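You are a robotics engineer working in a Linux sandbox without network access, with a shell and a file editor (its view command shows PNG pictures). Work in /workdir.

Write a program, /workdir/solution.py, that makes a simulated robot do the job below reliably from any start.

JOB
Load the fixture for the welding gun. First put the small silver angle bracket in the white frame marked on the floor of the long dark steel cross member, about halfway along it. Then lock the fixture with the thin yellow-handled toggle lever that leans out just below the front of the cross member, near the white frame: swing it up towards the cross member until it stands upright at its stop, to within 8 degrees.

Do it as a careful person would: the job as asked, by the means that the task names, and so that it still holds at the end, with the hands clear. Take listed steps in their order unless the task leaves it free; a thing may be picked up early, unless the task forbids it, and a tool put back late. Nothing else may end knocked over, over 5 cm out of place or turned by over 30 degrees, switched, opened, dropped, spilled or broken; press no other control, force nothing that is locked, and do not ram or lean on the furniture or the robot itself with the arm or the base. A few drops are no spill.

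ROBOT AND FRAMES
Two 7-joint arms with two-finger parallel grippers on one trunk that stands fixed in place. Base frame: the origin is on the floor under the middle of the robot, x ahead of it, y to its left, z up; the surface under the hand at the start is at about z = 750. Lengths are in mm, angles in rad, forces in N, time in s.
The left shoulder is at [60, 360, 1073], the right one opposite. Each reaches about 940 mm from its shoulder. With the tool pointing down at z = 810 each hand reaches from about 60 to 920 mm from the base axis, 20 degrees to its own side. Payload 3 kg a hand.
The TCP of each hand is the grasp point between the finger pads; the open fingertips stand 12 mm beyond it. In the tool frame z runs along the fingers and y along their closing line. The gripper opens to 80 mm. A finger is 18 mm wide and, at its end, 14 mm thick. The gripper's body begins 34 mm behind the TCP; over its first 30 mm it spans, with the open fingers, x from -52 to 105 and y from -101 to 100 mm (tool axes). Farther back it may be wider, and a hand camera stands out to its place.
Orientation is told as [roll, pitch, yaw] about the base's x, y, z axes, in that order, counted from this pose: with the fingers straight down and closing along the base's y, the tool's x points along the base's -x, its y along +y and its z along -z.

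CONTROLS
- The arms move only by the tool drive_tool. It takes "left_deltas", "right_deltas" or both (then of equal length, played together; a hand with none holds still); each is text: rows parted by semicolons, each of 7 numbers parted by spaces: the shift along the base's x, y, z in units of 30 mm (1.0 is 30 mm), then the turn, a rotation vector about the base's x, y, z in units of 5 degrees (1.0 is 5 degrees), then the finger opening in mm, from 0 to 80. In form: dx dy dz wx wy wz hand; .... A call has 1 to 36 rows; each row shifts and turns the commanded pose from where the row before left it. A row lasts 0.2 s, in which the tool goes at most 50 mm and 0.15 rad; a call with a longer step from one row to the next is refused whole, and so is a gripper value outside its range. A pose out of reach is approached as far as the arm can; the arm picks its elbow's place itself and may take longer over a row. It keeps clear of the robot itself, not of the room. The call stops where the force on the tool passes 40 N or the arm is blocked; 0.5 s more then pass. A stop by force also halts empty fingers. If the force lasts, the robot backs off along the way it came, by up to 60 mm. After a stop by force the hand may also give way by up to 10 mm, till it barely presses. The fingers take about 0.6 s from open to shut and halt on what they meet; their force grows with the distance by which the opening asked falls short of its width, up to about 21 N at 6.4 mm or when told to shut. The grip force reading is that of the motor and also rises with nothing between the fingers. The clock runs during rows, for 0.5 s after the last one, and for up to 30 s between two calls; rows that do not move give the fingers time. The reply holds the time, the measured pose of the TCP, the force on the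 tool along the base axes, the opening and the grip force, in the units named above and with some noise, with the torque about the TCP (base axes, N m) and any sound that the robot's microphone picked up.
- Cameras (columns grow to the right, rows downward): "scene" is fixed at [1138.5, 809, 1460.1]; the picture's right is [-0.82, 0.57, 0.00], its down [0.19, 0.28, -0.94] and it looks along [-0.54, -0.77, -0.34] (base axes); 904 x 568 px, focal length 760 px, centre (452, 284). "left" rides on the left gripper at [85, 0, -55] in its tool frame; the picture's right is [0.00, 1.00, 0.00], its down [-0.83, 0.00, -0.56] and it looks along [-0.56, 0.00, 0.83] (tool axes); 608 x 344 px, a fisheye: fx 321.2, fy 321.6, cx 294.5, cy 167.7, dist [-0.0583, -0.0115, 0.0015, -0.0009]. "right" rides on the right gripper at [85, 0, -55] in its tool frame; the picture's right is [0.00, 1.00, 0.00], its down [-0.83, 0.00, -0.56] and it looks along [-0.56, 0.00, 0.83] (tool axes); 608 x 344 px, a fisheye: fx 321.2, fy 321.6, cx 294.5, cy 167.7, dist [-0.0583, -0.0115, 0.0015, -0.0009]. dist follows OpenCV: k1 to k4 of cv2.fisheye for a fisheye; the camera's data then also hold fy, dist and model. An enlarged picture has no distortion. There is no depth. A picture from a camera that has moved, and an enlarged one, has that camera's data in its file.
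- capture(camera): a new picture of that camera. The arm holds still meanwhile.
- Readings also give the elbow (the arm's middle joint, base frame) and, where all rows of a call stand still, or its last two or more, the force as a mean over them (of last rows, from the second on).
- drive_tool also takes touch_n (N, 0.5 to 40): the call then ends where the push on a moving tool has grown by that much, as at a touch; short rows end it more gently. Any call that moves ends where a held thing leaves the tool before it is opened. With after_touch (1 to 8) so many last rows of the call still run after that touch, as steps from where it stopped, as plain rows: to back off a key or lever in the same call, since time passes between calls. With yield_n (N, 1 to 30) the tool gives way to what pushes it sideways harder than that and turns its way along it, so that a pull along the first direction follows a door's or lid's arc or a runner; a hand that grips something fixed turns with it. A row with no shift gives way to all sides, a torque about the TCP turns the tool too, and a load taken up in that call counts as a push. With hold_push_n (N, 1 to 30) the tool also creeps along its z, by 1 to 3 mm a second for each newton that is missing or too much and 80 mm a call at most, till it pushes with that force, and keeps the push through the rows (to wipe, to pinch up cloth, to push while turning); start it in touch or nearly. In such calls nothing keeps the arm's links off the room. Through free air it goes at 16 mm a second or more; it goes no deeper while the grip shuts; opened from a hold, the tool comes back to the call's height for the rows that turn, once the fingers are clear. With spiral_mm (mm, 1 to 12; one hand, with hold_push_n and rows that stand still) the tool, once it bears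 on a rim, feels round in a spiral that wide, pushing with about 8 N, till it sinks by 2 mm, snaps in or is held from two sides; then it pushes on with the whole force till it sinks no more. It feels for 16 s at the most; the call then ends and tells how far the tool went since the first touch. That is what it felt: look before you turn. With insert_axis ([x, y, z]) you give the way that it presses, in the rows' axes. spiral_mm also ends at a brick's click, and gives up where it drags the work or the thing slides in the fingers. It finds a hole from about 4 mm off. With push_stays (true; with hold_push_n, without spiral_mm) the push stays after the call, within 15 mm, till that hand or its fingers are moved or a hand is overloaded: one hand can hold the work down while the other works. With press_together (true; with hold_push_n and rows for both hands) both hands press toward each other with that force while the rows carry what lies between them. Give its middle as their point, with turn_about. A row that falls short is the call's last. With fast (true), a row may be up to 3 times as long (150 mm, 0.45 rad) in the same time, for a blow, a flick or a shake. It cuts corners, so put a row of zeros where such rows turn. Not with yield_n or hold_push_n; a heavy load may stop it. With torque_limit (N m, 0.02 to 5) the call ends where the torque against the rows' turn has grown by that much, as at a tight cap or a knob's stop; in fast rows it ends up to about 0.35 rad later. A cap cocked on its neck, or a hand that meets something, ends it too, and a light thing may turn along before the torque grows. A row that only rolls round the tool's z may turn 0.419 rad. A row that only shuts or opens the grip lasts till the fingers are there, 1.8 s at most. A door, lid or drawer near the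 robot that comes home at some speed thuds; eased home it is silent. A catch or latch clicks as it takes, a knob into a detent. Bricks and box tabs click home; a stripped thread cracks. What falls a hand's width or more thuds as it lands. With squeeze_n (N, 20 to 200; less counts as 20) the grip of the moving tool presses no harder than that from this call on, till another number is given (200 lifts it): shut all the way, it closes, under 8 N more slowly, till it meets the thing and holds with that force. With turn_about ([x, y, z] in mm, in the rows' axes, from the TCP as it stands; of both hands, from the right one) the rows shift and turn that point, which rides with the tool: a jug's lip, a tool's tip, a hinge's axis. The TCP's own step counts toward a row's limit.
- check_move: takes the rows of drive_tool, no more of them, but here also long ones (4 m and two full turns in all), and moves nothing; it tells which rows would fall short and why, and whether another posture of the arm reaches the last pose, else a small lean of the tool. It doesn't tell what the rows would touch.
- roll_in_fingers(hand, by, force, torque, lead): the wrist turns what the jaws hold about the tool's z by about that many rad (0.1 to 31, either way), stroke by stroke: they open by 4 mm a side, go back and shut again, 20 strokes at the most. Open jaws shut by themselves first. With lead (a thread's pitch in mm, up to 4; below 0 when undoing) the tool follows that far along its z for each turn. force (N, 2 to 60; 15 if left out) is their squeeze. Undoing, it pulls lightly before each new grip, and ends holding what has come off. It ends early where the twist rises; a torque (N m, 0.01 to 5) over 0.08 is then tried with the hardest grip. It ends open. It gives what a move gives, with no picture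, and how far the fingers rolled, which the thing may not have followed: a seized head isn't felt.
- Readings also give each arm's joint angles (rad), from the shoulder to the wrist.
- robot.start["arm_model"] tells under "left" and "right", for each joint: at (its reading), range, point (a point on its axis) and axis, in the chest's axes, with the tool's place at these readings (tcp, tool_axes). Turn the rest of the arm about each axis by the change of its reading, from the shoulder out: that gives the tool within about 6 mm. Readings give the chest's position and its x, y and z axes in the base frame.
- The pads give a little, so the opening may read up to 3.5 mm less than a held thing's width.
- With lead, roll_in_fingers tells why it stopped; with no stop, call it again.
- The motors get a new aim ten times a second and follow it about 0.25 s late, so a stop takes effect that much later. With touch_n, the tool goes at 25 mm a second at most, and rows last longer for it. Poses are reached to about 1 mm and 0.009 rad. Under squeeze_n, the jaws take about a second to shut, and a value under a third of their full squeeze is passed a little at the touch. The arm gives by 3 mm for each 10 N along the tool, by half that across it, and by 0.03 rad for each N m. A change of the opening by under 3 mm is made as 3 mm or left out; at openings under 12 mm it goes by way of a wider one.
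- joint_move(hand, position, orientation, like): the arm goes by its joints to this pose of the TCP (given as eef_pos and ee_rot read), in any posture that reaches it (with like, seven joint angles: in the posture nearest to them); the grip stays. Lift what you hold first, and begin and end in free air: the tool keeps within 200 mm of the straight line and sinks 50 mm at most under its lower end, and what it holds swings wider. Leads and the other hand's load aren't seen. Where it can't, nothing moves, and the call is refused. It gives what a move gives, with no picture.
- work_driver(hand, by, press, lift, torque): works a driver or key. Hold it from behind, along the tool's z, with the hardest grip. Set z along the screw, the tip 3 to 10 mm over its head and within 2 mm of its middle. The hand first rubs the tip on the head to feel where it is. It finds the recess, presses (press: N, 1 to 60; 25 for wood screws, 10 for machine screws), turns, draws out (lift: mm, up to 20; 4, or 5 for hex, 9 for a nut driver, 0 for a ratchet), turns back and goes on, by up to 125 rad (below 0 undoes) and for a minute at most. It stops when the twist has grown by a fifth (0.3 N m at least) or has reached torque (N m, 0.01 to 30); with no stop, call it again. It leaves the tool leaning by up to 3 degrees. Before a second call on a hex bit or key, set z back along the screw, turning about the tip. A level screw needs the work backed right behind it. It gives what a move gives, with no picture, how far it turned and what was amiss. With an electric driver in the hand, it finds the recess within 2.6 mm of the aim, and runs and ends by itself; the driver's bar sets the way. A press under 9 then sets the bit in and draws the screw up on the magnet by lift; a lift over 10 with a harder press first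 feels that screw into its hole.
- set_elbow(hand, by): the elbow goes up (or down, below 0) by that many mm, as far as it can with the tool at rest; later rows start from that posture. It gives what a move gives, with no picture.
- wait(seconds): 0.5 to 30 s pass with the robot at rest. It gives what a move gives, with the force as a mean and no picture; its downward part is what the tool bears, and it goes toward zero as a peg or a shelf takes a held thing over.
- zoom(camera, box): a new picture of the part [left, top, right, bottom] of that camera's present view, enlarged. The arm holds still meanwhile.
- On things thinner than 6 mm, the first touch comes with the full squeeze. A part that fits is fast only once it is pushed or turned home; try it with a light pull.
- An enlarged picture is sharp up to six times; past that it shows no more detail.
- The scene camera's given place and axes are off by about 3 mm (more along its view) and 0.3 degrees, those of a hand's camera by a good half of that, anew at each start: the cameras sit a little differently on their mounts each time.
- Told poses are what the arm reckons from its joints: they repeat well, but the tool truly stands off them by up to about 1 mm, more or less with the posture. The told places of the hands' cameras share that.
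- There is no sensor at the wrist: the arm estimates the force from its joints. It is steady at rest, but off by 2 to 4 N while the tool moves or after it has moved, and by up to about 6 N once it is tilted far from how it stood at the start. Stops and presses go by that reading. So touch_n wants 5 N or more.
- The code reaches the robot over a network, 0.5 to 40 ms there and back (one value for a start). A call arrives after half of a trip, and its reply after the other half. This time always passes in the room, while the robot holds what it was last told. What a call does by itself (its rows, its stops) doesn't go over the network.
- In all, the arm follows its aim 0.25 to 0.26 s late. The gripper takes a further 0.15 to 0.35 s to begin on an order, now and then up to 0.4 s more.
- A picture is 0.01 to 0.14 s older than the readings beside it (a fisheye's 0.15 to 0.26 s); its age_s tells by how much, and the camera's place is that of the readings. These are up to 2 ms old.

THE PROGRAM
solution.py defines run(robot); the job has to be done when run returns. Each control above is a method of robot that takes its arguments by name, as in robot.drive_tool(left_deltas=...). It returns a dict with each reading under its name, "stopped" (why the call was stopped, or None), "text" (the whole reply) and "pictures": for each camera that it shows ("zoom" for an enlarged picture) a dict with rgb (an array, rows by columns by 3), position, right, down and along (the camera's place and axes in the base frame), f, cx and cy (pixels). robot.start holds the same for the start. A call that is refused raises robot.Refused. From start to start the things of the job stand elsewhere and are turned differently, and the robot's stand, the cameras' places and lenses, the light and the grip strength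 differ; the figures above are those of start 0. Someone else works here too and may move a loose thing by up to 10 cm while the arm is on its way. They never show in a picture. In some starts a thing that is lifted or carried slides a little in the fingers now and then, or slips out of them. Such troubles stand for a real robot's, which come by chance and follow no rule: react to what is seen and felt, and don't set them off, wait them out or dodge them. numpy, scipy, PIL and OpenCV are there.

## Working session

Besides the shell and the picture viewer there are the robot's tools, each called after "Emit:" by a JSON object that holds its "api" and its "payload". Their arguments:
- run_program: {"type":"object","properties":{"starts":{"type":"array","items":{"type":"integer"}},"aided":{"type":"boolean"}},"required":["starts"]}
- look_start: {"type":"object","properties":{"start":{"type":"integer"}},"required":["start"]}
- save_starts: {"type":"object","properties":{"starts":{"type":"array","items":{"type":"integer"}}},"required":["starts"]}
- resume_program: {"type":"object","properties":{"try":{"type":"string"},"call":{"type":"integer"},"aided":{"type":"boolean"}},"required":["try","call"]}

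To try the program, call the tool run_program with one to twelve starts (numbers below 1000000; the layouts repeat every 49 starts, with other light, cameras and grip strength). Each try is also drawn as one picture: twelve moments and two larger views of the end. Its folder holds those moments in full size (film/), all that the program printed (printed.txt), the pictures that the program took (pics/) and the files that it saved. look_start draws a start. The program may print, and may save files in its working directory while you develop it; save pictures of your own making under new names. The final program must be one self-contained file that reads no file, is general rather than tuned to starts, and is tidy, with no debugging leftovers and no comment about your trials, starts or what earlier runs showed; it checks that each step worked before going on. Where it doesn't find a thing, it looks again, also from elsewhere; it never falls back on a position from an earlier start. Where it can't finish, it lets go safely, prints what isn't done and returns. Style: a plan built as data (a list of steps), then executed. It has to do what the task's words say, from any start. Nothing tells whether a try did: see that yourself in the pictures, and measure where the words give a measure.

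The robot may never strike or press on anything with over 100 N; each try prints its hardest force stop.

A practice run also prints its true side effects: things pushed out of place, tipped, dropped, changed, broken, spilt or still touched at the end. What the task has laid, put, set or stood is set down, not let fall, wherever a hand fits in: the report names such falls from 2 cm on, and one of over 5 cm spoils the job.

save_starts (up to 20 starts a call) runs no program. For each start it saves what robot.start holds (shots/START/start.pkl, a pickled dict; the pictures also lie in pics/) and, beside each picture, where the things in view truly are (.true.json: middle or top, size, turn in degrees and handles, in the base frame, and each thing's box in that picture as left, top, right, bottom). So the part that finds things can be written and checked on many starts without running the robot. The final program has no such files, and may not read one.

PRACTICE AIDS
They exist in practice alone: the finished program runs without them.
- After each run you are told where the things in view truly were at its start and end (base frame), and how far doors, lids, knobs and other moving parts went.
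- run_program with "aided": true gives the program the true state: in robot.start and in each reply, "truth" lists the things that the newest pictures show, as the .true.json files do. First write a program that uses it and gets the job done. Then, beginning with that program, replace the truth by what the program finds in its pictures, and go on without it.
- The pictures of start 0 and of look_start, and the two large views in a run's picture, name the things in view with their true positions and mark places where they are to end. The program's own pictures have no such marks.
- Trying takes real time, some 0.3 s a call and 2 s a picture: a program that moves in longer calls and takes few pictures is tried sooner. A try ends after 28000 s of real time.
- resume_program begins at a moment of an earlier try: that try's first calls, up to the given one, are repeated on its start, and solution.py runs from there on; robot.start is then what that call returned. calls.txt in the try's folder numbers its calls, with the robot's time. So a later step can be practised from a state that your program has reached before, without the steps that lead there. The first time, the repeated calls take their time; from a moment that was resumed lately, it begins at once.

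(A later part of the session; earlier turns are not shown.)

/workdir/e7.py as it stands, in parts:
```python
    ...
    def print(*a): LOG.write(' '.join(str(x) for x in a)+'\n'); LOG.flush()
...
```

```bash
cd /workdir; cat src/e_arm.py src/f_grips.py; sed -n 1,270p src/g_job.py
```

```text
# ---------------------------------------------------------------- the arms

class Setback(Exception):
    """A step did not work out."""


class Mishap(Setback):
    """The bracket slipped or was moved; the way of doing the step was not at fault."""


def tool_pose(point, tilt=0.0, spin=180.0):
    """Fingers leaning forward by the tilt; at a spin of 180 the camera is on their far side."""
    return at(point, turn(Y, -tilt) @ turn(Z, spin) @ DOWN)


class Arm:
    """One arm with its gripper and its camera."""

    WRIST_BACK, WRIST_ASIDE, STRETCH = 207.0, 88.0, 717.0
    EASY_POSTURE = [0.4, -0.7, 0.3, 2.4, -0.4, 1.2, -2.3]

    def __init__(self, robot, side):
        self.robot, self.side, self.sign = robot, side, 1 if side == "left" else -1
        self.reading, self.asked = robot.start, 80.0
        self.shoulder = np.add(robot.start["chest position"], robot.start["arm_model"][side]["point"][0])
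        self.first_view, self.first_pose = View(robot.start["pictures"][side]), self.pose

    @property
    def pose(self):
        pose = shift(*self.reading[self.side + "_eef_pos"])
        pose[:3, :3] = Rotation.from_euler("xyz", self.reading[self.side + "_ee_rot"]).as_matrix()
        return pose @ DOWN

    @property
    def opening(self):
        return self.reading[self.side + "_opening"]

    def wrist(self, tool):
        """From the shoulder to the point on the tool's axis that the wrist joint circles."""
        return tool[:3, 3] - self.WRIST_BACK * tool[:3, 2] - self.shoulder

    def reaches(self, tool):
        x, y, z = self.wrist(tool) @ tool[:3, :3]
        return np.hypot(z, np.hypot(x, y) - self.WRIST_ASIDE) <= self.STRETCH

    def lean_and_spin(self, tool):
        """The tool's lean from straight down (a rotation vector) and its spin, inward, from -120 to 240."""
        lean = unit(np.cross(-Z, tool[:3, 2])) * np.degrees(np.arccos(np.clip(-tool[2, 2], -1, 1)))
        spin = -self.sign * heading(turn(-lean, 1) @ tool @ DOWN)
        return lean, (spin + 120) % 360 - 120

    def between(self, start, end, share):
        """The pose at a share of the way from start to end, going round the way that the wrist can."""
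        lean, spin = (a + share * (b - a) for a, b in zip(self.lean_and_spin(start), self.lean_and_spin(end)))
        return at((start + share * (end - start))[:3, 3], turn(lean, 1) @ turn(Z, -self.sign * spin) @ DOWN)

    def swing(self, start, end):
        """Poses that lead from start to end with no long spin between them."""
        spin = abs(self.lean_and_spin(end)[1] - self.lean_and_spin(start)[1])
        parts = int(np.ceil(spin / 60)) if gap(start, end)[1] > 15 else 1
        return [self.between(start, end, part / parts) for part in range(1, parts)] + [end]

    def rows(self, poses, stride, angle):
        rows, last = [], self.pose
        for goal in poses:
            for pose in self.swing(last, goal):
                step = (pose - last)[:3, 3]
                spin = Rotation.from_matrix(pose[:3, :3] @ last[:3, :3].T).as_rotvec(degrees=True)
                n = int(np.ceil(max(np.linalg.norm(step) / stride, np.linalg.norm(spin) / angle, 1)))
                rows += [" ".join(f"{v:.4f}" for v in (*step / n / 30, *spin / n / 5, self.asked))] * n
                last = pose
        return rows

    def still(self, count):
        return [f"0 0 0 0 0 0 {self.asked}"] * count

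    def drive(self, rows, **options):
        """Play the rows; returns why the arm stopped, if it did."""
        for first in range(0, len(rows), 36):
            deltas = {self.side + "_deltas": ";".join(rows[first:first + 36])}
            self.reading = self.robot.drive_tool(**deltas, **options)
            if self.reading["stopped"]:
                break
        return self.reading["stopped"]

    def can_move(self, *poses):
        deltas = {self.side + "_deltas": ";".join(self.rows(poses, 1000, 90))}
        try:
            return "fall short" not in self.robot.check_move(**deltas)["text"]
        except self.robot.Refused:
            return False

    def steer(self, *poses, stride=45.0):
        """Go through the poses in free air as far as the arm can, and come to rest."""
        return self.drive(self.rows(poses, stride, 8) + self.still(3))

    def move(self, *poses, stride=45.0, within=6.0):
        """Go through the poses in free air; the hand has to arrive at the last."""
        stopped = self.steer(*poses, stride=stride)
        distance, angle = gap(self.pose, poses[-1])
        if stopped or distance > within or angle > within:
            raise Setback(stopped or f"the {self.side} hand fell short of its aim")

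    def unwind(self, pose):
        """Go to a pose in free air by the joints, into a posture far from their limits."""
        angles = Rotation.from_matrix((pose @ DOWN)[:3, :3]).as_euler("xyz")
        self.reading = self.robot.joint_move(hand=self.side, position=pose[:3, 3].tolist(),
                                             orientation=angles.tolist(), like=self.EASY_POSTURE)
        self.move(pose)

    def feel(self, pose, force, stride=4.0):
        """Go slowly towards the pose; tells whether the hand touched something on the way."""
        return bool(self.drive(self.rows([pose], stride, 2), touch_n=force))

    def grip(self, opening):
        self.asked = float(opening)
        self.drive(self.still(7))

    def view(self, picture):
        return View(picture, (self.pose, hand_shape(round(max(self.opening, 0)), whole=False)))

    def look(self):
        return self.view(self.robot.capture(camera=self.side)["pictures"][self.side])

    def look_at(self, point, width):
        """An enlarged picture of a field of about this width round the point."""
        point, size = carry(self.first_pose @ inverse(self.pose), point), self.first_view.size
        half = np.clip(width / 2 * self.first_view.pixels_per_mm(point), 51, size.min() / 2)
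        middle = np.clip(self.first_view.project(point), half, size - half)
        field = [int(v) for v in (*(middle - half), *(middle + half))]
        return self.view(self.robot.zoom(camera=self.side, box=field)["pictures"]["zoom"])


# ---------------------------------------------------------------- ways to hold the bracket

Grip = namedtuple("Grip", "tool width cost")
SPARE_OPENING = 22
UPRIGHT_SIDES = np.array([21.0, 0.0, 34.5])
CONTACTS = [(UPRIGHT_SIDES, Y, 50), ((-11, 0, 1), Y, 50), ((17, 0, 5), Y, 50),
            ((21, 20, 24), X, 2), ((21, -20, 24), X, 2)]


def make_grip(contact, attitude, width, depth):
    """The fingertips reach past the contact by the depth; the tool is given in the bracket's frame."""
    return Grip(at(contact, attitude) @ shift(z=depth - 12), width, 1.5 * (depth < 12) + 3 * (width < 10))


def placing_grip(tilt):
    """High on the upright's sides with the hand leaning back, so that it clears the member's wall."""
    return make_grip(UPRIGHT_SIDES, tool_pose((0, 0, 0), tilt), 50, 7)


@lru_cache(maxsize=None)
def all_grips():
    grips = [make_grip(contact, turn(axis, angle) @ turn(Z, spin + 90 * axis[0]) @ DOWN, width, depth)
             for contact, axis, width in CONTACTS
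             for angle in range(0, 360, 10) for spin in (0, 180) for depth in (7, 12)]
    return [grip for grip in grips if not any(
        hand_shape(grip.width + spare).contains(carry(inverse(grip.tool), BRACKET.points))
        for spare in (1, SPARE_OPENING))]


def pad_contact(points):
    """How wide the points (in the tool's frame) are between the pads, and how well both pads cover the outermost."""
    depth = np.minimum(9 - np.abs(points[:, 0]), 12 - np.abs(points[:, 2]))
    across, depth = points[depth > 0, 1], np.minimum(depth[depth > 0], 4)
    if len(across) == 0:
        return 0.0, 0.0
    return np.ptp(across), min(depth[across > across.max() - 1].sum(), depth[across < across.min() + 1].sum())


def on_its_toe(lean):
    """The bracket in the frame with its heel raised, set forward by what it slides back as it settles."""
    slide = 0.7 + 0.22 * lean
    return shift(slide - 22) @ turn(Y, -lean) @ shift(22)


# Attitudes to let the bracket go in, with their costs: it settles on its foot or, failing that, on its back.
RELEASES = [
    *((turn(Y, lean), cost) for lean, cost in ((0, 0), (14, 1), (24, 2), (30, 3.5), (-15, 1), (-30, 3), (-45, 8))),
    *((turn(X, lean), cost) for lean, cost in ((15, 1.5), (-15, 1.5), (28, 4), (-28, 4))),
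    *((turn(Y, lean), cost) for lean, cost in ((-58, 12), (90, 9), (75, 10), (110, 11), (130, 14))),
]


def releases_for(grip):
    """Those of the attitudes at which the fingers point far enough down."""
    return [(attitude, cost) for attitude, cost in RELEASES if (attitude @ grip.tool)[2, 2] < -0.53]


# ---------------------------------------------------------------- the job

GOOD_FIT, FAIR_SCORE, SURE_SCORE = 0.5, 60, 95
PLACE_TOLERANCE, TURN_TOLERANCE, LEVER_TOLERANCE = 4.0, 6.0, 5.0
PLACING_TILTS = range(46, 29, -1)
PUSHED_TO = 3.5
TABLE_END = 645.0
MAIN_LOOKOUT, FAR_LOOKOUT = (390, 130), (560, 130)


def above(pose, height):
    return shift(z=height) @ pose


def middle(bracket):
    return carry(bracket, BRACKET_MIDDLE)


class Job:
    """What is known of the scene, and the steps of the work."""

    def __init__(self, robot):
        self.arms = {side: Arm(robot, side) for side in ("left", "right")}
        self.arm = None
        self.frame = self.bracket = self.lever = None
        self.table, self.first_tables = None, {}
        self.grip = self.held = None
        self.failed_picks = []
        self.lookouts = deque([MAIN_LOOKOUT, FAR_LOOKOUT, (470, -80), (470, 340)])

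    # ---- places and clearances

    def survey_pose(self, lookout=MAIN_LOOKOUT):
        return tool_pose((lookout[0], lookout[1] * self.arm.sign, 1230), 26)

    def staging_pose(self):
        return tool_pose((490, 140 * self.arm.sign, 950), 42)

    def gate_pose(self):
        """Between the table and the fixture, higher than either."""
        return tool_pose((560, 0.8 * self.frame[1, 3], 1180), 45)

    def over_member_pose(self):
        return self.frame @ tool_pose((-58, 0, 135), 54)

    def in_member(self, point):
        return carry(inverse(self.frame), point)[0] > -80

    def bracket_in_member(self):
        return self.in_member(middle(self.bracket))

    def fixture_room(self, points):
        x, y, z = carry(inverse(self.frame), points).T
        return (z - fixture_height(x, y)).min()

    def hand_room(self, tool, opening):
        """The hand's clearance from the fixture at this pose; there is none where the arm does not reach."""
        return self.fixture_room(carry(tool, hand_shape(opening).points)) if self.arm.reaches(tool) else -np.inf

    def awkwardness(self, tool, opening):
        """A cost for working with the hand at this pose; infinite where it cannot."""
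        lean, spin = self.arm.lean_and_spin(tool)
        if np.linalg.norm(lean) > 58 or not -112 < spin < 232 or not self.arm.reaches(tool):
            return np.inf
        hand = carry(tool, hand_shape(opening).points)
        if hand[:, 2].min() < TABLE_Z + 1 or self.fixture_room(hand) < 0.5:
            return np.inf
        cramped = max(0.0, 200 - np.linalg.norm(self.arm.wrist(tool)[:2])) / 20
        tight = max(0.0, 6 - (hand[:, 2] - self.table.height(hand)).min()) / 2
        return np.sum((lean / 30 + 0.6 * Y) ** 2) + abs(spin - 150) / 120 + cramped ** 2 + min(tight ** 2, 10 + tight)

    def placing_pose(self, held):
        """The tool's pose that sets the bracket, held like this, most nearly flat in the frame, and its cost."""
        for lean in np.arange(2, 34, 0.5):
            tool = self.frame @ on_its_toe(lean) @ inverse(held)
            if self.arm.reaches(tool):
                room = self.hand_room(tool, 72)
                lift = max(0, 1 - room)
                return above(tool, lift), lean / 2 + 1.5 * max(0, 6 - room) + 3 * lift if lift < 8 else np.inf
        return None, np.inf

    # ---- moving about

    def retreat(self):
        """Lift the hand clear of whatever it is working on and bring it over the table."""
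        arm, pose = self.arm, self.arm.pose
        if pose[0, 3] < TABLE_END or pose[2, 3] < 900:
            lifted = above(pose, max(0, 900 - pose[2, 3]))
            return arm.steer(lifted, shift(min(0, 560 - pose[0, 3])) @ lifted, stride=20)
        if self.frame is None:
            return arm.steer(self.survey_pose())
        rise = max(0, 80 + (self.frame - pose)[2, 3])
        if self.in_member(pose[:3, 3]):
            arm.steer(shift(-0.3 * rise, 0, rise) @ pose, stride=15)
            arm.steer(self.over_member_pose())
        else:
            arm.steer(shift(-min(rise, 70), 0, rise) @ pose, stride=20)
        return arm.steer(self.gate_pose())

    def go_up(self, pose):
        """Go to a pose high over the table, by a straight way if the arm can, and ease its posture."""
        self.retreat()
        if self.arm.can_move(pose):
            self.arm.steer(pose)
        if self.arm.pose[0, 3] > TABLE_END + 60 or self.arm.pose[2, 3] < 850:
            raise Setback("the hand cannot get clear")
        self.arm.unwind(pose)

    def make_way(self, *poses):
        """Get ready to go through these poses at the fixture; wound-up joints are eased over the table."""
        gate = [self.gate_pose()] if self.arm.pose[0, 3] < TABLE_END else []
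        if not self.arm.can_move(*gate, *poses):
            self.go_up(self.survey_pose())
        if self.arm.pose[0, 3] < TABLE_END and gap(self.arm.pose, self.gate_pose())[0] > 10:
            self.arm.move(self.gate_pose(), within=25)

    # ---- the white frame

    def find_frame(self):
        for side, x, y in (("left", 720, 280), ("right", 720, 280), ("left", 740, 60), ("right", 740, 60),
                           ("left", 740, 480), ("right", 740, 480)):
            self.take_arm(side)
            self.arm.move(tool_pose((x, y * self.arm.sign, 1290), 70), within=25)
            aim = np.array([x + 240, y * self.arm.sign, 1050])
            poses = [at(aim + z * Z, np.eye(4)) for z in range(-60, 61, 15)]
            fit = search(FRAME, poses, [self.arm.look_at(aim, 500)], (120, 230), keep=5, free=LEVEL)
            if fit.share > GOOD_FIT:
                fit = refine(FRAME, fit.pose, [self.arm.look_at(fit.pose[:3, 3], 170)], free=LEVEL)
            self.arm.move(self.survey_pose(), within=25)
            if fit.share > GOOD_FIT:
                self.frame = fit.pose
                return self.take_arm("left" if self.frame[1, 3] > 0 else "right")
        raise Setback("the white frame was not found")

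    def take_arm(self, side):
        """Park the other arm and bring this one over the table."""
        if self.arm is not self.arms[side]:
            self.arm, other = self.arms[side], self.arms["right" if side == "left" else "left"]
            other.move(at((380, 450 * other.sign, 1330), other.pose), within=60)
            self.arm.unwind(self.survey_pose())

    # ---- finding the bracket

    def find_bracket(self):
        """Look from one place after another; if a sighting led nowhere, the next one is from elsewhere."""
        if self.pinching():
            raise Setback("the bracket could not be set down")
        self.arm.grip(72)
        looks = [partial(self.look_on_table, lookout) for lookout in self.lookouts]
        if self.bracket is not None:
            looks.insert(0 if self.bracket_in_member() else 2, self.look_in_member)
        for look in looks:
            fit = look()
            if fit.share > GOOD_FIT and fit.score > FAIR_SCORE:
                if self.bracket is not None and gap(fit.pose, self.bracket)[0] < 6:
                    self.lookouts.rotate(-1)
                self.bracket = fit.pose
                return
        raise Setback("the bracket was not found")

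    def look_at_spot(self, spot):
        return grey_only(self.arm.look_at(spot + 15 * Z, 130), spot)

    def sight_bracket(self, spots):
        """The spot that looks most like the bracket, with the view of it."""
        views, sightings = {}, []
        for find in (find_resting, find_leaning):
            for i, spot in enumerate(spots):
                views[i] = views.get(i) or self.look_at_spot(spot)
                sightings.append((find([views[i]], spot).score, i))
                if sightings[-1][0] > SURE_SCORE:
                    return spot, views[i]
        return spots[max(sightings)[1]], views[max(sightings)[1]]

    def map_table(self, lookout):
        self.go_up(self.survey_pose(lookout))
        self.table = TableMap(self.arm.look())
        self.first_tables.setdefault(lookout, self.table)

    def note_table(self):
        """Map the fixture's foot beforehand, so that a bracket that falls among its fittings shows as a change."""
        self.map_table(FAR_LOOKOUT)

    def look_on_table(self, lookout):
        """Survey the table from high up, then fix the bracket's pose with a second view from beside it."""
        self.map_table(lookout)
        spots = [*self.table.grey_spots(self.first_tables[MAIN_LOOKOUT]),
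                 *self.table.changed_spots(self.first_tables[lookout])]
        spot, view = self.sight_bracket([spot + 1.5 * Z for spot in spots])
        aside = spot[1] + (110 if spot[1] > self.arm.pose[1, 3] else -110)
        self.arm.steer(tool_pose((np.clip(spot[0], 400, 540), np.clip(aside, -330, 330), 1060), 26))
        views = [view, self.look_at_spot(spot)]
        fit = find_resting(views, spot)
        if fit.score < SURE_SCORE:
            fit = best_of([fit, find_leaning(views, spot)])
        self.table.measure_heights(fit.pose)
        return fit

    def look_in_member(self):
        self.make_way(self.over_member_pose())
        views = []
        for side in (-40, 40):
            self.arm.move(shift(y=side) @ self.over_member_pose(), within=15)
            views.append(self.arm.look_at(self.frame[:3, 3], 300))
        return find_resting(views, self.frame[:3, 3], (54, 120))

    def track(self):
        """Look at the bracket from where the hand is; it has to be about where it was."""
        view = self.arm.look_at(middle(self.bracket), 110)
        fit = search(BRACKET, [self.bracket], [view], (10, 10), 2.0)
        fit = best_of([fit, *(refine(BRACKET, above(self.bracket, z), [view]) for z in (0, -4, 4))])
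        distance, angle = gap(fit.pose, self.bracket)
        if fit.share < GOOD_FIT or distance > 14 or angle > 10:
            raise Mishap("the bracket is not where it was")
        self.bracket = fit.pose

    # ---- picking it up

    def fetch_bracket(self):
        """Take the bracket in the placing grip; if it lies badly for that, first bring it to lie better."""
        for _ in range(8):
            self.find_bracket()
            if self.pick_for_placing():
                return
            if not (self.draw_nearer(8) or self.stand_afresh() or self.drag_clear() or self.draw_nearer(0)):
                raise Setback("the hand cannot get at the bracket")
        raise Setback("the bracket would not come to lie within reach of the placing grip")

    def pick_cost(self, grip):
        tool = self.bracket @ grip.tool
        retries = sum(distance < 15 and angle < 25 for distance, angle in (gap(tool, p) for p in self.failed_picks))
        return self.awkwardness(tool, grip.width + SPARE_OPENING) + 4 * retries + grip.cost

    def ways_in(self, tool):
        """Ways from where the hand is down to just above the tool pose."""
        if self.in_member(tool[:3, 3]):
            # Higher up the arm reaches less far: the hand stands back or, close to the wall, leans more.
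            back = np.clip(self.bracket_from_frame()[0][:, 0].min() + 62, 0, 15)
            return [[at(tool[:3, 3] + (-back, 0, 40), turn(Y, (back - 15) / 3) @ tool)]]
        descent = [above(tool, 120), above(tool, 55)]
        return [descent, [self.staging_pose(), *descent], [shift(-90, 0, 160) @ tool, descent[-1]]]

    def ways_out(self, tool, onward):
        """Ways from just above the tool pose that end with the poses onward."""
        if self.in_member(tool[:3, 3]):
            via = [] if self.in_member(onward[0][:3, 3]) else [self.over_member_pose(), self.gate_pose()]
            return [[*via, *onward]]
        firsts = above(tool, 70), above(tool, 120), self.staging_pose(), shift(-90, 0, 100) @ tool
        return [[first, *onward] for first in firsts]

    def passable(self, opening, *poses):
        """Whether the arm can go through the poses with the hand clear of the fixture all the way."""
        hand = hand_shape(opening).points
        path = (self.arm.between(start, end, share)
                for start, end in zip([self.arm.pose, *poses], poses) for share in np.linspace(0.1, 1, 10))
        return all(self.fixture_room(carry(pose, hand)) > 0 for pose in path) and self.arm.can_move(*poses)

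    def route(self, grip, *onwards):
        """The first ways to the grip and on along one of the onwards that the arm can take, or None."""
        tool, opening = self.bracket @ grip.tool, grip.width + SPARE_OPENING
        for way_in in self.ways_in(tool):
            if self.passable(opening, *way_in, tool):
                for way_out in (way for onward in onwards for way in self.ways_out(tool, onward)):
                    if self.passable(opening, *way_in, tool, way_in[-1], *way_out):
                        return way_in, way_out
        return None

    def ways_on(self, grip):
```

```bash
cd /workdir; sed -n 271,620p src/g_job.py
```

```text
        """Ways towards the frame: straight within the member, else up to the gate's height over bare table."""
        if self.bracket_in_member():
            return [[shift(-10, 0, 35) @ self.placing_pose(inverse(grip.tool))[0]]]
        spots = [*self.table.free_spots(self.staging_pose()[:2, 3]), self.staging_pose()[:3, 3]]
        return [[tool_pose((x, y, z), 42) for z in (920, 1180)] for x, y, _ in spots]

    def pick_for_placing(self):
        """Take the bracket in the placing grip and lift it; tells whether there was a way."""
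        if self.bracket[2, 2] < 0.9:
            return False
        grips = [placing_grip(tilt) for tilt in PLACING_TILTS]
        placing = np.array([self.placing_pose(inverse(grip.tool))[1] for grip in grips])
        costs = placing + [self.pick_cost(grip) for grip in grips]
        usable = [i for i in np.argsort(costs) if costs[i] < placing.min() + 12]
        for i in usable[:9:2]:
            route = self.route(grips[i], *self.ways_on(grips[i]))
            if route:
                self.pick(grips[i], route[0])
                self.carry_along(*route[1])
                return True
        return False

    def releases(self, grip):
        """Tool poses over bare table at which to let the bracket go, with their costs, best first."""
        options = []
        for spot in self.table.free_spots(self.staging_pose()[:2, 3]):
            for attitude, cost in releases_for(grip):
                for yaw in range(-150, 181, 30):
                    tool = lying(turn(Z, yaw) @ attitude, spot) @ grip.tool
                    total = cost + min(abs(yaw) / 15, 5) + self.awkwardness(tool, grip.width + SPARE_OPENING)
                    if np.isfinite(total):
                        options.append((total, tool))
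        return sorted(options, key=lambda option: option[0])

    def stand_afresh(self):
        """Take the bracket in any grip and set it down on the bare table; tells whether there was a way."""
        picks = [(self.pick_cost(grip), grip) for grip in all_grips() if releases_for(grip)]
        picks.sort(key=lambda pick: pick[0] + min(cost for _, cost in releases_for(pick[1])))
        plans = [(cost + more, grip, release)
                 for cost, grip in picks[:40] if np.isfinite(cost) for more, release in self.releases(grip)[:2]]
        for _, grip, release in sorted(plans, key=lambda plan: plan[0])[:40]:
            route = self.route(grip, [above(release, 70), above(release, 15), release])
            if route:
                self.pick(grip, route[0])
                self.carry_along(*route[1][:-1])
                self.set_down(release)
                return True
        return False

    def drag_clear(self):
        """Pinch the bracket's top, however it is turned, and drag it away from the fixture's foot."""
        pull, points = shift(-75), carry(self.bracket, BRACKET.points)
        x, y, _ = points[points[:, 2] > points[:, 2].mean()].mean(0)
        if not 560 < x < TABLE_END + 50:
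            return False
        tools = [tool_pose((x - short, y, TABLE_Z + z), tilt, spin)
                 for short in (0, 8, 16) for z in (22, 30) for spin in (0, 180) for tilt in range(10, 56, 5)]
        costs = [self.awkwardness(tool, 80) + self.awkwardness(pull @ tool, 80) + x - tool[0, 3] for tool in tools]
        return any(self.drag([shift(-90, 0, 160) @ tools[i], above(tools[i], 50)], tools[i], pull @ tools[i])
                   for i in np.argsort(costs) if np.isfinite(costs[i]))

    def bracket_from_frame(self):
        """The bracket's edge points and the middle of its top, in the frame's own axes."""
        points = carry(inverse(self.frame) @ self.bracket, BRACKET.points)
        return points, points[points[:, 2] > points[:, 2].max() - 12].mean(0)

    def top_pinches(self):
        """Tool poses that take the top of the bracket in the member between the pads, with its width, best first."""
        points, top = self.bracket_from_frame()
        misses = sum(np.linalg.norm(pose[:3, 3] - carry(self.frame, top)) < 25 for pose in self.failed_picks)
        options = []
        for x, z, tilt in product(range(-30, 7, 2), range(-14, 11), range(20, 67, 2)):
            tool = tool_pose(top + (x, 0, z), tilt)
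            local = carry(inverse(tool), points)
            width, bite = pad_contact(local)
            room = self.hand_room(self.frame @ tool, 80) if bite > 4 else 0
            if room > 0.5 and not hand_shape(80).contains(local):
                options.append((tilt / 10 - min(room, 3 - misses) - min(bite, 24) / 3, self.frame @ tool, width))
        return [option[1:] for option in sorted(options, key=lambda option: option[0])] if misses < 5 else []

    def least_room(self, start, end):
        return min(self.hand_room(self.arm.between(start, end, share), 80) for share in np.linspace(0.2, 1, 5))

    def draw_nearer(self, least):
        """In the member, draw the bracket to the dip in the near wall, where the hand can get lower.

        The fingers close only a little past its width, or they would squeeze it out by its bevelled corners.
        """
        points, (x, y, _) = self.bracket_from_frame()
        pull = self.frame[:3, :3] @ (min(max(-60 - points[:, 0].min(), -22 - x), 0), np.clip(y, -25, 0) - y, 0)
        if not self.bracket_in_member() or np.linalg.norm(pull) < least:
            return False
        for tool, width in self.top_pinches()[:40]:
            ends = [shift(*pull) @ above(tool, 7) @ turn(Y, -pitch) for pitch in range(0, 31, 2)]
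            ends = [end for end in ends if self.least_room(tool, end) > 2]
            if ends and self.drag([shift(-15, 0, 50) @ tool], tool, ends[0], width - 6 if width > 20 else 0):
                return True
        return False

    def drag(self, way_in, tool, end, opening=0):
        """Close the fingers at the tool pose, slide what they hold to the end pose and let go, if there is a way."""
        arm = self.arm
        if not self.passable(80, *way_in, tool, end):
            return False
        self.failed_picks.append(tool)
        arm.grip(80)
        arm.move(*way_in)
        arm.feel(tool, 9)
        arm.grip(opening)
        arm.feel(end @ inverse(tool) @ arm.pose, 15)
        arm.grip(80)
        arm.move(way_in[-1] @ inverse(tool) @ arm.pose, stride=15)
        return True

    def pick(self, grip, way_in):
        arm = self.arm
        self.failed_picks.append(self.bracket @ grip.tool)
        arm.grip(grip.width + SPARE_OPENING)
        arm.move(*way_in)
        self.track()
        tool = self.bracket @ grip.tool
        arm.move(arm.between(tool, way_in[-1], 0.64), stride=15)
        if arm.feel(tool, 9):
            raise Setback("the fingers met something on their way down to the bracket")
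        arm.move(tool)
        self.track()
        arm.move(self.bracket @ grip.tool)
        arm.grip(0)
        self.grip, self.held = grip, inverse(arm.pose) @ self.bracket
        if not self.holding():
            self.let_go()
            raise Setback("the fingers did not close on the bracket")
        self.failed_picks.clear()
        self.carry_along(way_in[-1], stride=15)

    def pinching(self):
        """Whether anything is between the shut fingers."""
        return self.grip is not None and self.arm.opening > 0.5

    def holding(self):
        return self.pinching() and -6 < self.arm.opening - self.grip.width < 9

    def carry_along(self, *poses, stride=35):
        try:
            self.arm.move(*poses, stride=stride)
        except Setback:
            self.arm.grip(0)
            if self.holding():
                raise
        self.bracket = self.arm.pose @ self.held
        if not self.holding():
            raise Mishap("the bracket slipped in or out of the fingers")

    def let_go(self):
        self.arm.grip(min(max(self.grip.width, self.arm.opening) + SPARE_OPENING, 80))
        self.grip = None

    def set_down(self, tool):
        """Lower the bracket until it touches, then open the fingers."""
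        self.arm.feel(above(tool, -3), 6, stride=2)
        self.let_go()

    def put_aside(self):
        """Get the hand free and clear; a bracket that is still in it is set down on the table."""
        if self.pinching():
            self.retreat()
            for _, release in self.releases(self.grip._replace(tool=inverse(self.held)))[:20]:
                if self.arm.can_move(above(release, 100), release):
                    self.arm.move(above(release, 100), above(release, 50), stride=35, within=15)
                    self.set_down(release)
                    break
        if not self.pinching():
            self.grip = None
        self.go_up(self.survey_pose())

    # ---- setting it in the frame

    def measure_held(self, view):
        """See how the bracket sits in the fingers now; it may have turned or slid there."""
        tool = self.arm.pose
        pads = tool @ shift(z=5)
        guesses = [pads @ turn(Y, angle) @ inverse(pads) @ tool @ self.held for angle in range(-30, 31, 2)]
        fit = search(BRACKET, guesses, [view], (7.5, 1.5), 1.5, keep=10)
        if fit.share < GOOD_FIT - 0.1:
            raise Setback("the bracket cannot be made out in the fingers")
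        self.bracket, self.held = fit.pose, inverse(tool) @ fit.pose

    def aim(self):
        tool, cost = self.placing_pose(self.held)
        if np.isinf(cost):
            raise Setback("the bracket sits badly in the fingers")
        return tool

    def carry_to_frame(self):
        if self.bracket_in_member():
            return
        self.make_way(self.over_member_pose(), above(self.aim(), 35), self.aim())
        self.carry_along(self.over_member_pose())
        self.measure_held(self.arm.look_at(middle(self.bracket), 100))
        fit = refine(FRAME, self.frame, [self.arm.look_at(self.frame[:3, 3], 170)], free=LEVEL)
        if fit.share < GOOD_FIT:
            raise Setback("the white frame cannot be made out from close by")
        self.frame = fit.pose

    def set_in_frame(self):
        self.carry_along(shift(-10, 0, 35) @ self.aim(), stride=20)
        for height in (14, 5):
            self.carry_along(above(self.aim(), height), stride=8)
            self.measure_held(self.arm.look_at(middle(self.bracket), 100))
        self.carry_along(above(self.aim(), 3), stride=8)
        self.set_down(self.aim())
        self.arm.move(shift(-15, 0, 50) @ self.arm.pose, stride=15)

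    def check_bracket(self):
        stand = self.frame @ tool_pose((-25, 0, 90), 54)
        if not self.in_member(self.arm.pose[:3, 3]):
            self.make_way(self.over_member_pose(), stand)
            self.arm.move(self.over_member_pose(), stand, within=15)
        guesses = [self.frame @ turn(Z, yaw) for yaw in (-10, 0, 10)]
        fit = search(BRACKET, guesses, [self.arm.look_at(self.frame[:3, 3], 150)], (12, 12), 2.0, free=SLIDING)
        offset = inverse(self.frame) @ fit.pose
        foot = carry(offset, BRACKET.corners)[:, :2]
        if fit.share < GOOD_FIT or np.any((foot < np.min(OUTLINE, 0)) | (foot > np.max(OUTLINE, 0))):
            raise Setback("the bracket does not sit in the frame")
        self.bracket = fit.pose
        askew = np.abs(offset[:2, 3]).max() > PLACE_TOLERANCE or abs(heading(offset)) > TURN_TOLERANCE
        if askew and self.top_pinches():
            raise Setback("the bracket stands on the frame's line")

    # ---- the lever

    def lever_angle(self):
        handle = (inverse(self.frame) @ self.lever)[:3, 2]
        return np.degrees(np.arctan2(-handle[0], handle[2]))

    def pivot(self):
        """The lever's pivot, in the fixture's attitude; until it is seen, where such a fixture has it."""
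        return at(carry(self.frame, LEVER_FROM_FRAME) if self.lever is None else self.lever[:3, 3], self.frame)

    def lever_hand(self, point, tilt):
        """The hand at a point from the pivot, turned out of the arm's own plane so that the wrist stays bent."""
        aside = self.arm.sign * (self.arm.shoulder - self.pivot()[:3, 3])[1]
        yaw = self.arm.sign * np.interp(aside, (40, 140), (10, 0))
        return self.pivot() @ at(point, turn(Z, yaw) @ tool_pose((0, 0, 0), tilt))

    def behind_handle(self, angle, distance):
        """The fingertips at this distance behind the handle's axis, when the lever leans by the angle."""
        return self.lever_hand(carry(turn(Y, -angle), (-distance, 0, 58)), 65) @ shift(-7, 0, -10)

    def find_lever(self):
        pivot = self.pivot()
        for back, height, extent in ((125, 165, 40), (160, 200, 120)):
            stands = [self.lever_hand((-back, side * self.arm.sign, height), 55) for side in (80, -80)]
            self.make_way(*stands)
            views = []
            for stand in stands:
                self.arm.move(stand, within=25)
                views.append(yellow_only(self.arm.look_at(carry(pivot, (-20, 0, 30)), 110 + 2 * extent)))
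            poses = [above(pivot, z) @ turn(Y, -angle) for z in range(-24, 25, 8) for angle in range(0, 80, 10)]
            fit = search(HANDLE, poses, views, (extent, extent), 4.0, free=(1, 1, 1, 0, 1, 0))
            if fit.share > GOOD_FIT:
                self.lever = fit.pose
                return
        raise Setback("the lever was not found")

    def swing_lever(self):
        """Push the handle round its pivot with the tips of the shut fingers, till the toggle snaps to its stop."""
        start = self.behind_handle(self.lever_angle(), 14)
        way_in = [shift(-45, 0, 50) @ start, start @ shift(z=-30)]
        angles = np.linspace(max(self.lever_angle() - 10, PUSHED_TO), PUSHED_TO, 4)
        arc = [self.behind_handle(angle, 7) for angle in angles]
        self.make_way(*way_in, start, *arc)
        self.arm.grip(0)
        self.arm.move(*way_in, stride=30)
        if self.arm.feel(start, 10):
            raise Setback("the fingers met something on their way to the lever")
        for pose in arc:
            if self.arm.feel(pose, 15):
                break
        self.arm.move(shift(-70, 0, 50) @ self.arm.pose, stride=20, within=25)
        self.arm.grip(72)

    def check_lever(self):
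        self.find_lever()
        if abs(self.lever_angle()) > LEVER_TOLERANCE:
            raise Setback(f"the lever still leans by {self.lever_angle():.0f} degrees")

    def clear_hands(self):
        self.retreat()
        if self.arm.pose[0, 3] > TABLE_END + 60:
            raise Setback("the hand is still near the fixture")


# Each step: what it is for, how it is done, the step to go back to if it fails, and how often.
Step = namedtuple("Step", "aim action back_to retries")
PLAN = [
    Step("find the white frame", Job.find_frame, Job.find_frame, 1),
    Step("note how the table looks", Job.note_table, Job.note_table, 1),
    Step("pick up the bracket", Job.fetch_bracket, Job.fetch_bracket, 6),
    Step("carry the bracket to the cross member", Job.carry_to_frame, Job.fetch_bracket, 6),
    Step("set the bracket in the white frame", Job.set_in_frame, Job.check_bracket, 3),
    Step("see that the bracket sits in the frame", Job.check_bracket, Job.fetch_bracket, 12),
    Step("find the lever", Job.find_lever, Job.find_lever, 1),
    Step("swing the lever upright", Job.swing_lever, Job.find_lever, 2),
    Step("see that the lever stands upright", Job.check_lever, Job.find_lever, 2),
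    Step("take the hands clear", Job.clear_hands, Job.clear_hands, 1),
]
MISHAPS_BORNE = 30


def attempt(job, action, refused):
    """Do the action; returns what went wrong, or None."""
    try:
        action(job)
    except (Setback, refused) as trouble:
        return trouble
    return None


def run(robot):
    job, actions = Job(robot), [step.action for step in PLAN]
    retries, mishaps, index = [step.retries for step in PLAN], 0, 0
    while index < len(PLAN):
        step = PLAN[index]
        trouble = attempt(job, step.action, robot.Refused)
        if trouble is None:
            index += 1
            continue
        print(f"Could not {step.aim}: {trouble}")
        attempt(job, Job.put_aside, robot.Refused)
        if isinstance(trouble, Mishap) and mishaps < MISHAPS_BORNE:
            mishaps += 1
        elif retries[index] > 0:
            retries[index] -= 1
        else:
            print("Not done: " + "; ".join(step.aim for step in PLAN[index:]))
            return
        index = actions.index(step.back_to)
    print("The bracket is in the white frame and the lever is locked.")
```

View /workdir/runs/059_start0/film.png

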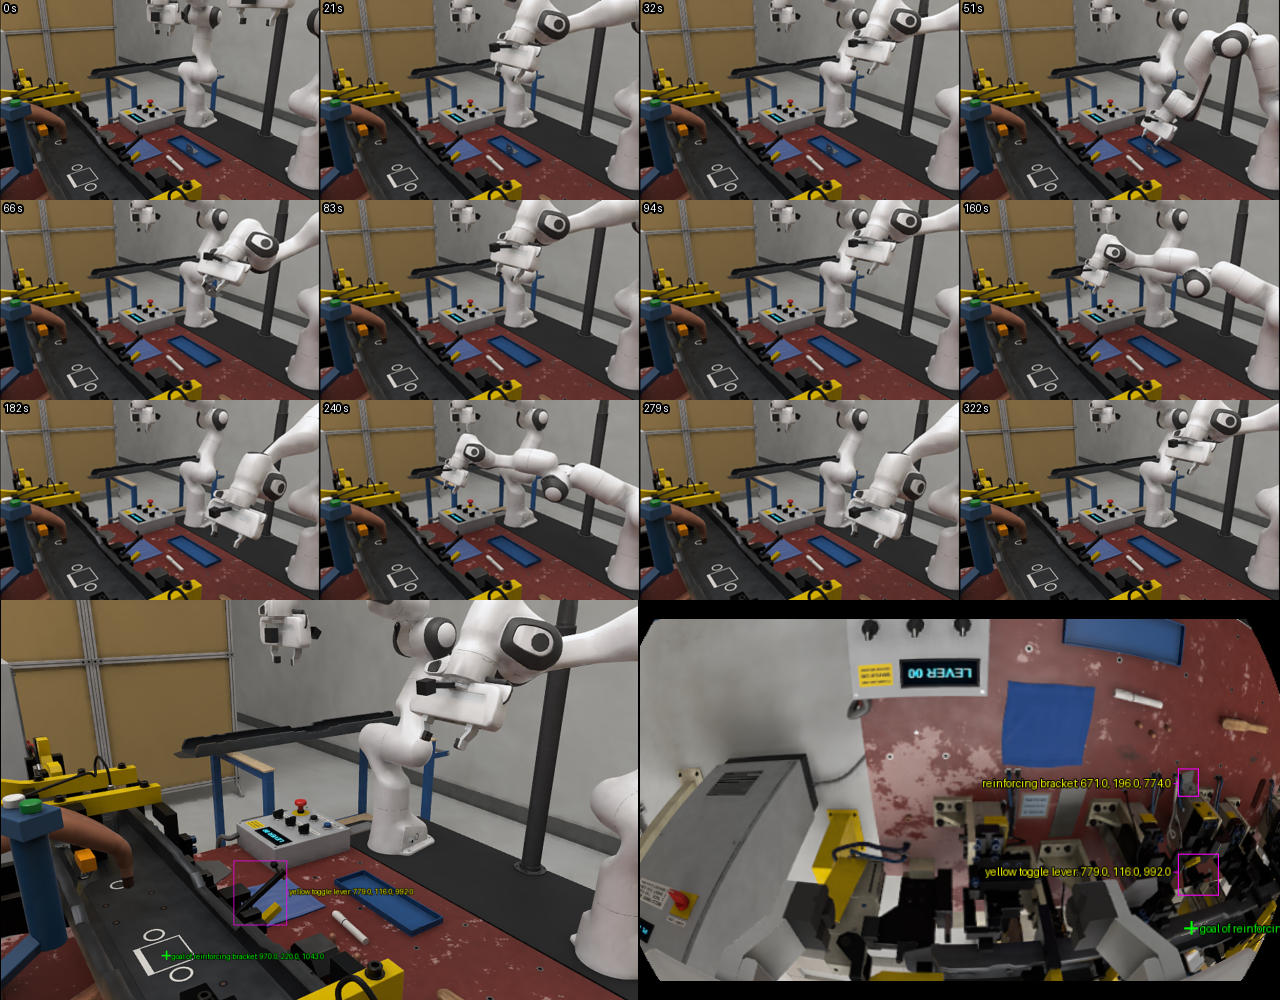

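```bash
cd /workdir; ls runs/059_start0/pics | tail -30; cat runs/059_start0/printed.txt | tail -5; cat p15.py; cat mkdev.sh; cat src/z_dev.py
```

```text
108_zoom.json
108_zoom.png
109_zoom.json
109_zoom.png
110_zoom.json
110_zoom.png
112_zoom.json
112_zoom.png
115_zoom.json
115_zoom.png
122_left.json
122_left.png
123_zoom.json
123_zoom.png
124_zoom.json
124_zoom.png
125_zoom.json
125_zoom.png
128_zoom.json
128_zoom.png
141_left.json
141_left.png
142_zoom.json
142_zoom.png
143_zoom.json
143_zoom.png
144_zoom.json
144_zoom.png
146_zoom.json
146_zoom.png

def run(robot):
    robot = _Spy(robot)
    try: _stress(robot)
    except Exception: _log(traceback.format_exc()); raise
_wrap(Job, 'drag', lambda j, r, w, t, e, *o: r and _log('   dragged', _tool(t), '->', _tool(e), 'now', _tool(j.arm.pose)))
_cs = TableMap.changed_spots
def _changed(self, earlier):
    r = list(_cs(self, earlier)); _log('   changed', [s[:2].tolist() for s in r], '| true', _tb()); return r
TableMap.changed_spots = _changed
_wrap(Job, 'sight_bracket', lambda j, r, spots: _log('   sighted', r[0][:2], 'of', [s[:2].tolist() for s in spots]))
def _where(job):
    _S['truth'].pop('reinforcing bracket', None); job.arm.robot.capture(camera=job.arm.side); return _tb()
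def _plan(job, robot, first, last):
    actions = [s.action for s in PLAN]; index = actions.index(first); troubles = []
    while index <= actions.index(last):
        step = PLAN[index]; t = attempt(job, step.action, robot.Refused)
        if t is None: index += 1; continue
        troubles.append('slip' if isinstance(t, Mishap) else str(t)[-28:]); attempt(job, Job.put_aside, robot.Refused)
        if len([t for t in troubles if t != 'slip']) > 2 or 'not found' in troubles[-1] or len(troubles) > 12: return False, troubles
        index = actions.index(step.back_to)
    return True, troubles
def _stress(robot):
    job = Job(robot); rng = np.random.default_rng(int(abs(robot.start['left_eef_pos'][0] * 10)) + SEED)
    job.find_frame(); job.note_table(); arm = job.arm
    ok, tr = _plan(job, robot, Job.fetch_bracket, Job.fetch_bracket)
    for cycle in range(N):
        if not ok: return
        arm.steer(job.gate_pose())
        u = rng.uniform(*RANGE); here = arm.between(job.gate_pose(), job.over_member_pose(), u)
        arm.steer(here); arm.grip(72); job.grip = None
        job.bracket = arm.pose @ job.held; job.failed_picks.clear(); t0 = _S['t']
        attempt(job, Job.put_aside, robot.Refused); arm.steer(job.survey_pose(FAR_LOOKOUT)); land = _where(job)
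        _log('## dropped at', here[:3, 3].round(), 'landed', land)
        ok, tr = _plan(job, robot, Job.fetch_bracket, Job.fetch_bracket)
        _log('##', cycle, 'ok' if ok else 'FAILED', '%.0fs' % (_S['t'] - t0), tr, _tb())
SEED, N, RANGE = 1, 3, (0.18, 0.42)
#!/bin/sh
cat src/[a-y]_*.py src/z_dev.py $1 > solution.py


# ======== practice-only logging ========
import pickle, time, functools, traceback
_LOG = open('log.txt', 'w'); _S = {'truth': {}, 't': 0, 'job': None, 'views': []}
def _log(*a): _LOG.write('%6.1f ' % _S['t'] + ' '.join(str(x) for x in a) + '\n'); _LOG.flush()
def _d(p): return '%s t%.1f y%.1f' % (carry(p, [0, 0, 22]).round(1).tolist(), np.degrees(np.arccos(np.clip(p[2, 2], -1, 1))), (heading(p) + 90) % 360 - 180)
def _tb():
    t = _S['truth'].get('reinforcing bracket'); return t and '%s t%s y%s' % (t['centre'], t['tilt'], t['yaw'])
def _tool(p):
    l, s = Arm.lean_and_spin(type('A', (), {'sign': -1}), p); return '%s lean%s spin%.0f' % (p[:3, 3].round(0).tolist(), l[:2].round(0).tolist(), s)
class _Spy:
    def __init__(s, r): s._r = r; s.start = r.start; s.Refused = r.Refused
    def __getattr__(s, n):
        def f(**k):
            o = getattr(s._r, n)(**k); _S['t'] = o.get('t', _S['t'])
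            if n in ('zoom', 'capture'):
                for t in o.get('truth', []): _S['truth'][t['name']] = t
            if n == 'check_move':
                _S['checks'] = _S.get('checks', 0) + 1
                if 'fall short' in o['text']: _log('  check:', o['text'][:150])
            if o.get('stopped'): _log('  stop:', o['stopped'][:90])
            return o
        return f
def _wrap(cls, name, after):
    f = getattr(cls, name)
    @functools.wraps(f)
    def g(self, *a, **k):
        r = f(self, *a, **k); after(self, r, *a); return r
    setattr(cls, name, g)
def _keep(self, view, *a):
    _S['views'].append(dict(t=_S['t'], rgb=view.rgb, cam=(view.eye, view.axes, view.focal, view.centre, view.fisheye), tool=self.pose, opening=self.opening, truth=dict(_S['truth']), aim=a))
_wrap(Arm, 'look_at', _keep); _wrap(Arm, 'look', _keep)
_shares = []
_refine0, _search0 = refine, search
def refine(*a, **k):
    f = _refine0(*a, **k); _shares.append(f); return f
def search(shape, *a, **k):
    f = _search0(shape, *a, **k); _log('  search', {id(FRAME): 'frame', id(HANDLE): 'handle', id(BRACKET): 'bracket'}[id(shape)], len(a[0]), len(a[1]), _d(f.pose), '%.2f %.0f' % (f.share, f.score)); return f
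_wrap(Job, 'find_bracket', lambda j, r: _log('found', _d(j.bracket), '| true', _tb()))
_wrap(Job, 'track', lambda j, r, *a: _log('track', _d(j.bracket), '%.2f' % max(_shares[-5:], key=lambda f: f.score).share, '| true', _tb()))
_wrap(Job, 'measure_held', lambda j, r, *a: _log('held', _d(j.bracket), '%.2f' % _shares[-1].share, '| true', _tb(), 'cost %.1f' % j.placing_pose(j.held)[1], 'th0 %.1f' % np.degrees(np.arctan2(j.held[2, 0], -j.held[2, 2])), 'o', j.arm.opening))
_wrap(Job, 'route', lambda j, r, g, *a: r and _log('route', _tool(j.bracket @ g.tool), 'w', g.width, '->', _tool(r[1][-1]), len(r[0]), len(r[1]), 'cost %.1f' % j.pick_cost(g)))
_wrap(Job, 'set_down', lambda j, r, t: _log('let go', _tool(j.arm.pose), 'aim', t[:3, 3].round(1).tolist()))
_wrap(Job, 'find_lever', lambda j, r: _log('lever', j.lever[:3, 3].round(1), '%.1f' % j.lever_angle(), '| true', (lambda t: t and (t['pivot'], t['now']))(_S['truth'].get('yellow toggle lever'))))
_attempt0 = attempt
def attempt(job, action, refused):
    t0 = time.time(); n = len(_shares); r = _attempt0(job, action, refused)
    extra = ''
    if action.__name__ in ('find_frame', 'carry_to_frame') and job.frame is not None: extra = '%s y%.1f %.2f' % (job.frame[:3, 3].round(1), heading(job.frame), _shares[-1].share)
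    if r and len(_shares) > n: extra += ' last fit %s %.2f | true %s' % (_d(_shares[-1].pose), _shares[-1].share, _tb())
    _log('==', action.__name__, r or 'ok', extra, job.arm and np.round(job.arm.reading[job.arm.side + '_joint angles'], 1).tolist(), '(%.0fs real)' % (time.time() - t0)); return r
_run0 = run
def run(robot):
    try: _run0(_Spy(robot))
    except Exception: _log(traceback.format_exc()); raise
    finally: pickle.dump(_S['views'], open('views.pkl', 'wb'))
_move0 = Arm.move
def _move(self, *poses, **k):
    try: return _move0(self, *poses, **k)
    except Setback as e:
        _log('  move failed', _tool(self.pose), 'aim', _tool(poses[-1]), self.reading[self.side + '_joint angles']); raise
Arm.move = _move
_tla = tell_legs_apart
def tell_legs_apart(fit, views, floor):
    f = _tla(fit, views, floor); _log('  legs', _d(f.pose), '%.2f %.0f' % (f.share, f.score)); return f
_wrap(Job, 'drag_clear', lambda j, r: _log('slid', r, _tool(j.arm.pose)))
```

```bash
cd /workdir; python3 - <<'E'
from PIL import Image
import glob
fs=['runs/059_start0/pics/141_left.png','runs/059_start0/pics/146_zoom.png','runs/059_start0/pics/144_zoom.png']
ims=[Image.open(f).convert('RGB') for f in fs]
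print([i.size for i in ims])
W=Image.new('RGB',(1216,688+600))
W.paste(ims[0].resize((1216,688)),(0,0))
W.paste(ims[1].resize((600,600)),(0,688));W.paste(ims[2].resize((600,600)),(608,688))
W.save('v/foot0.png')
E
grep -E 'find_frame' runs/059_*/log.txt | cut -c1-160
```

```text
[(608, 344), (608, 608), (608, 608)]
```

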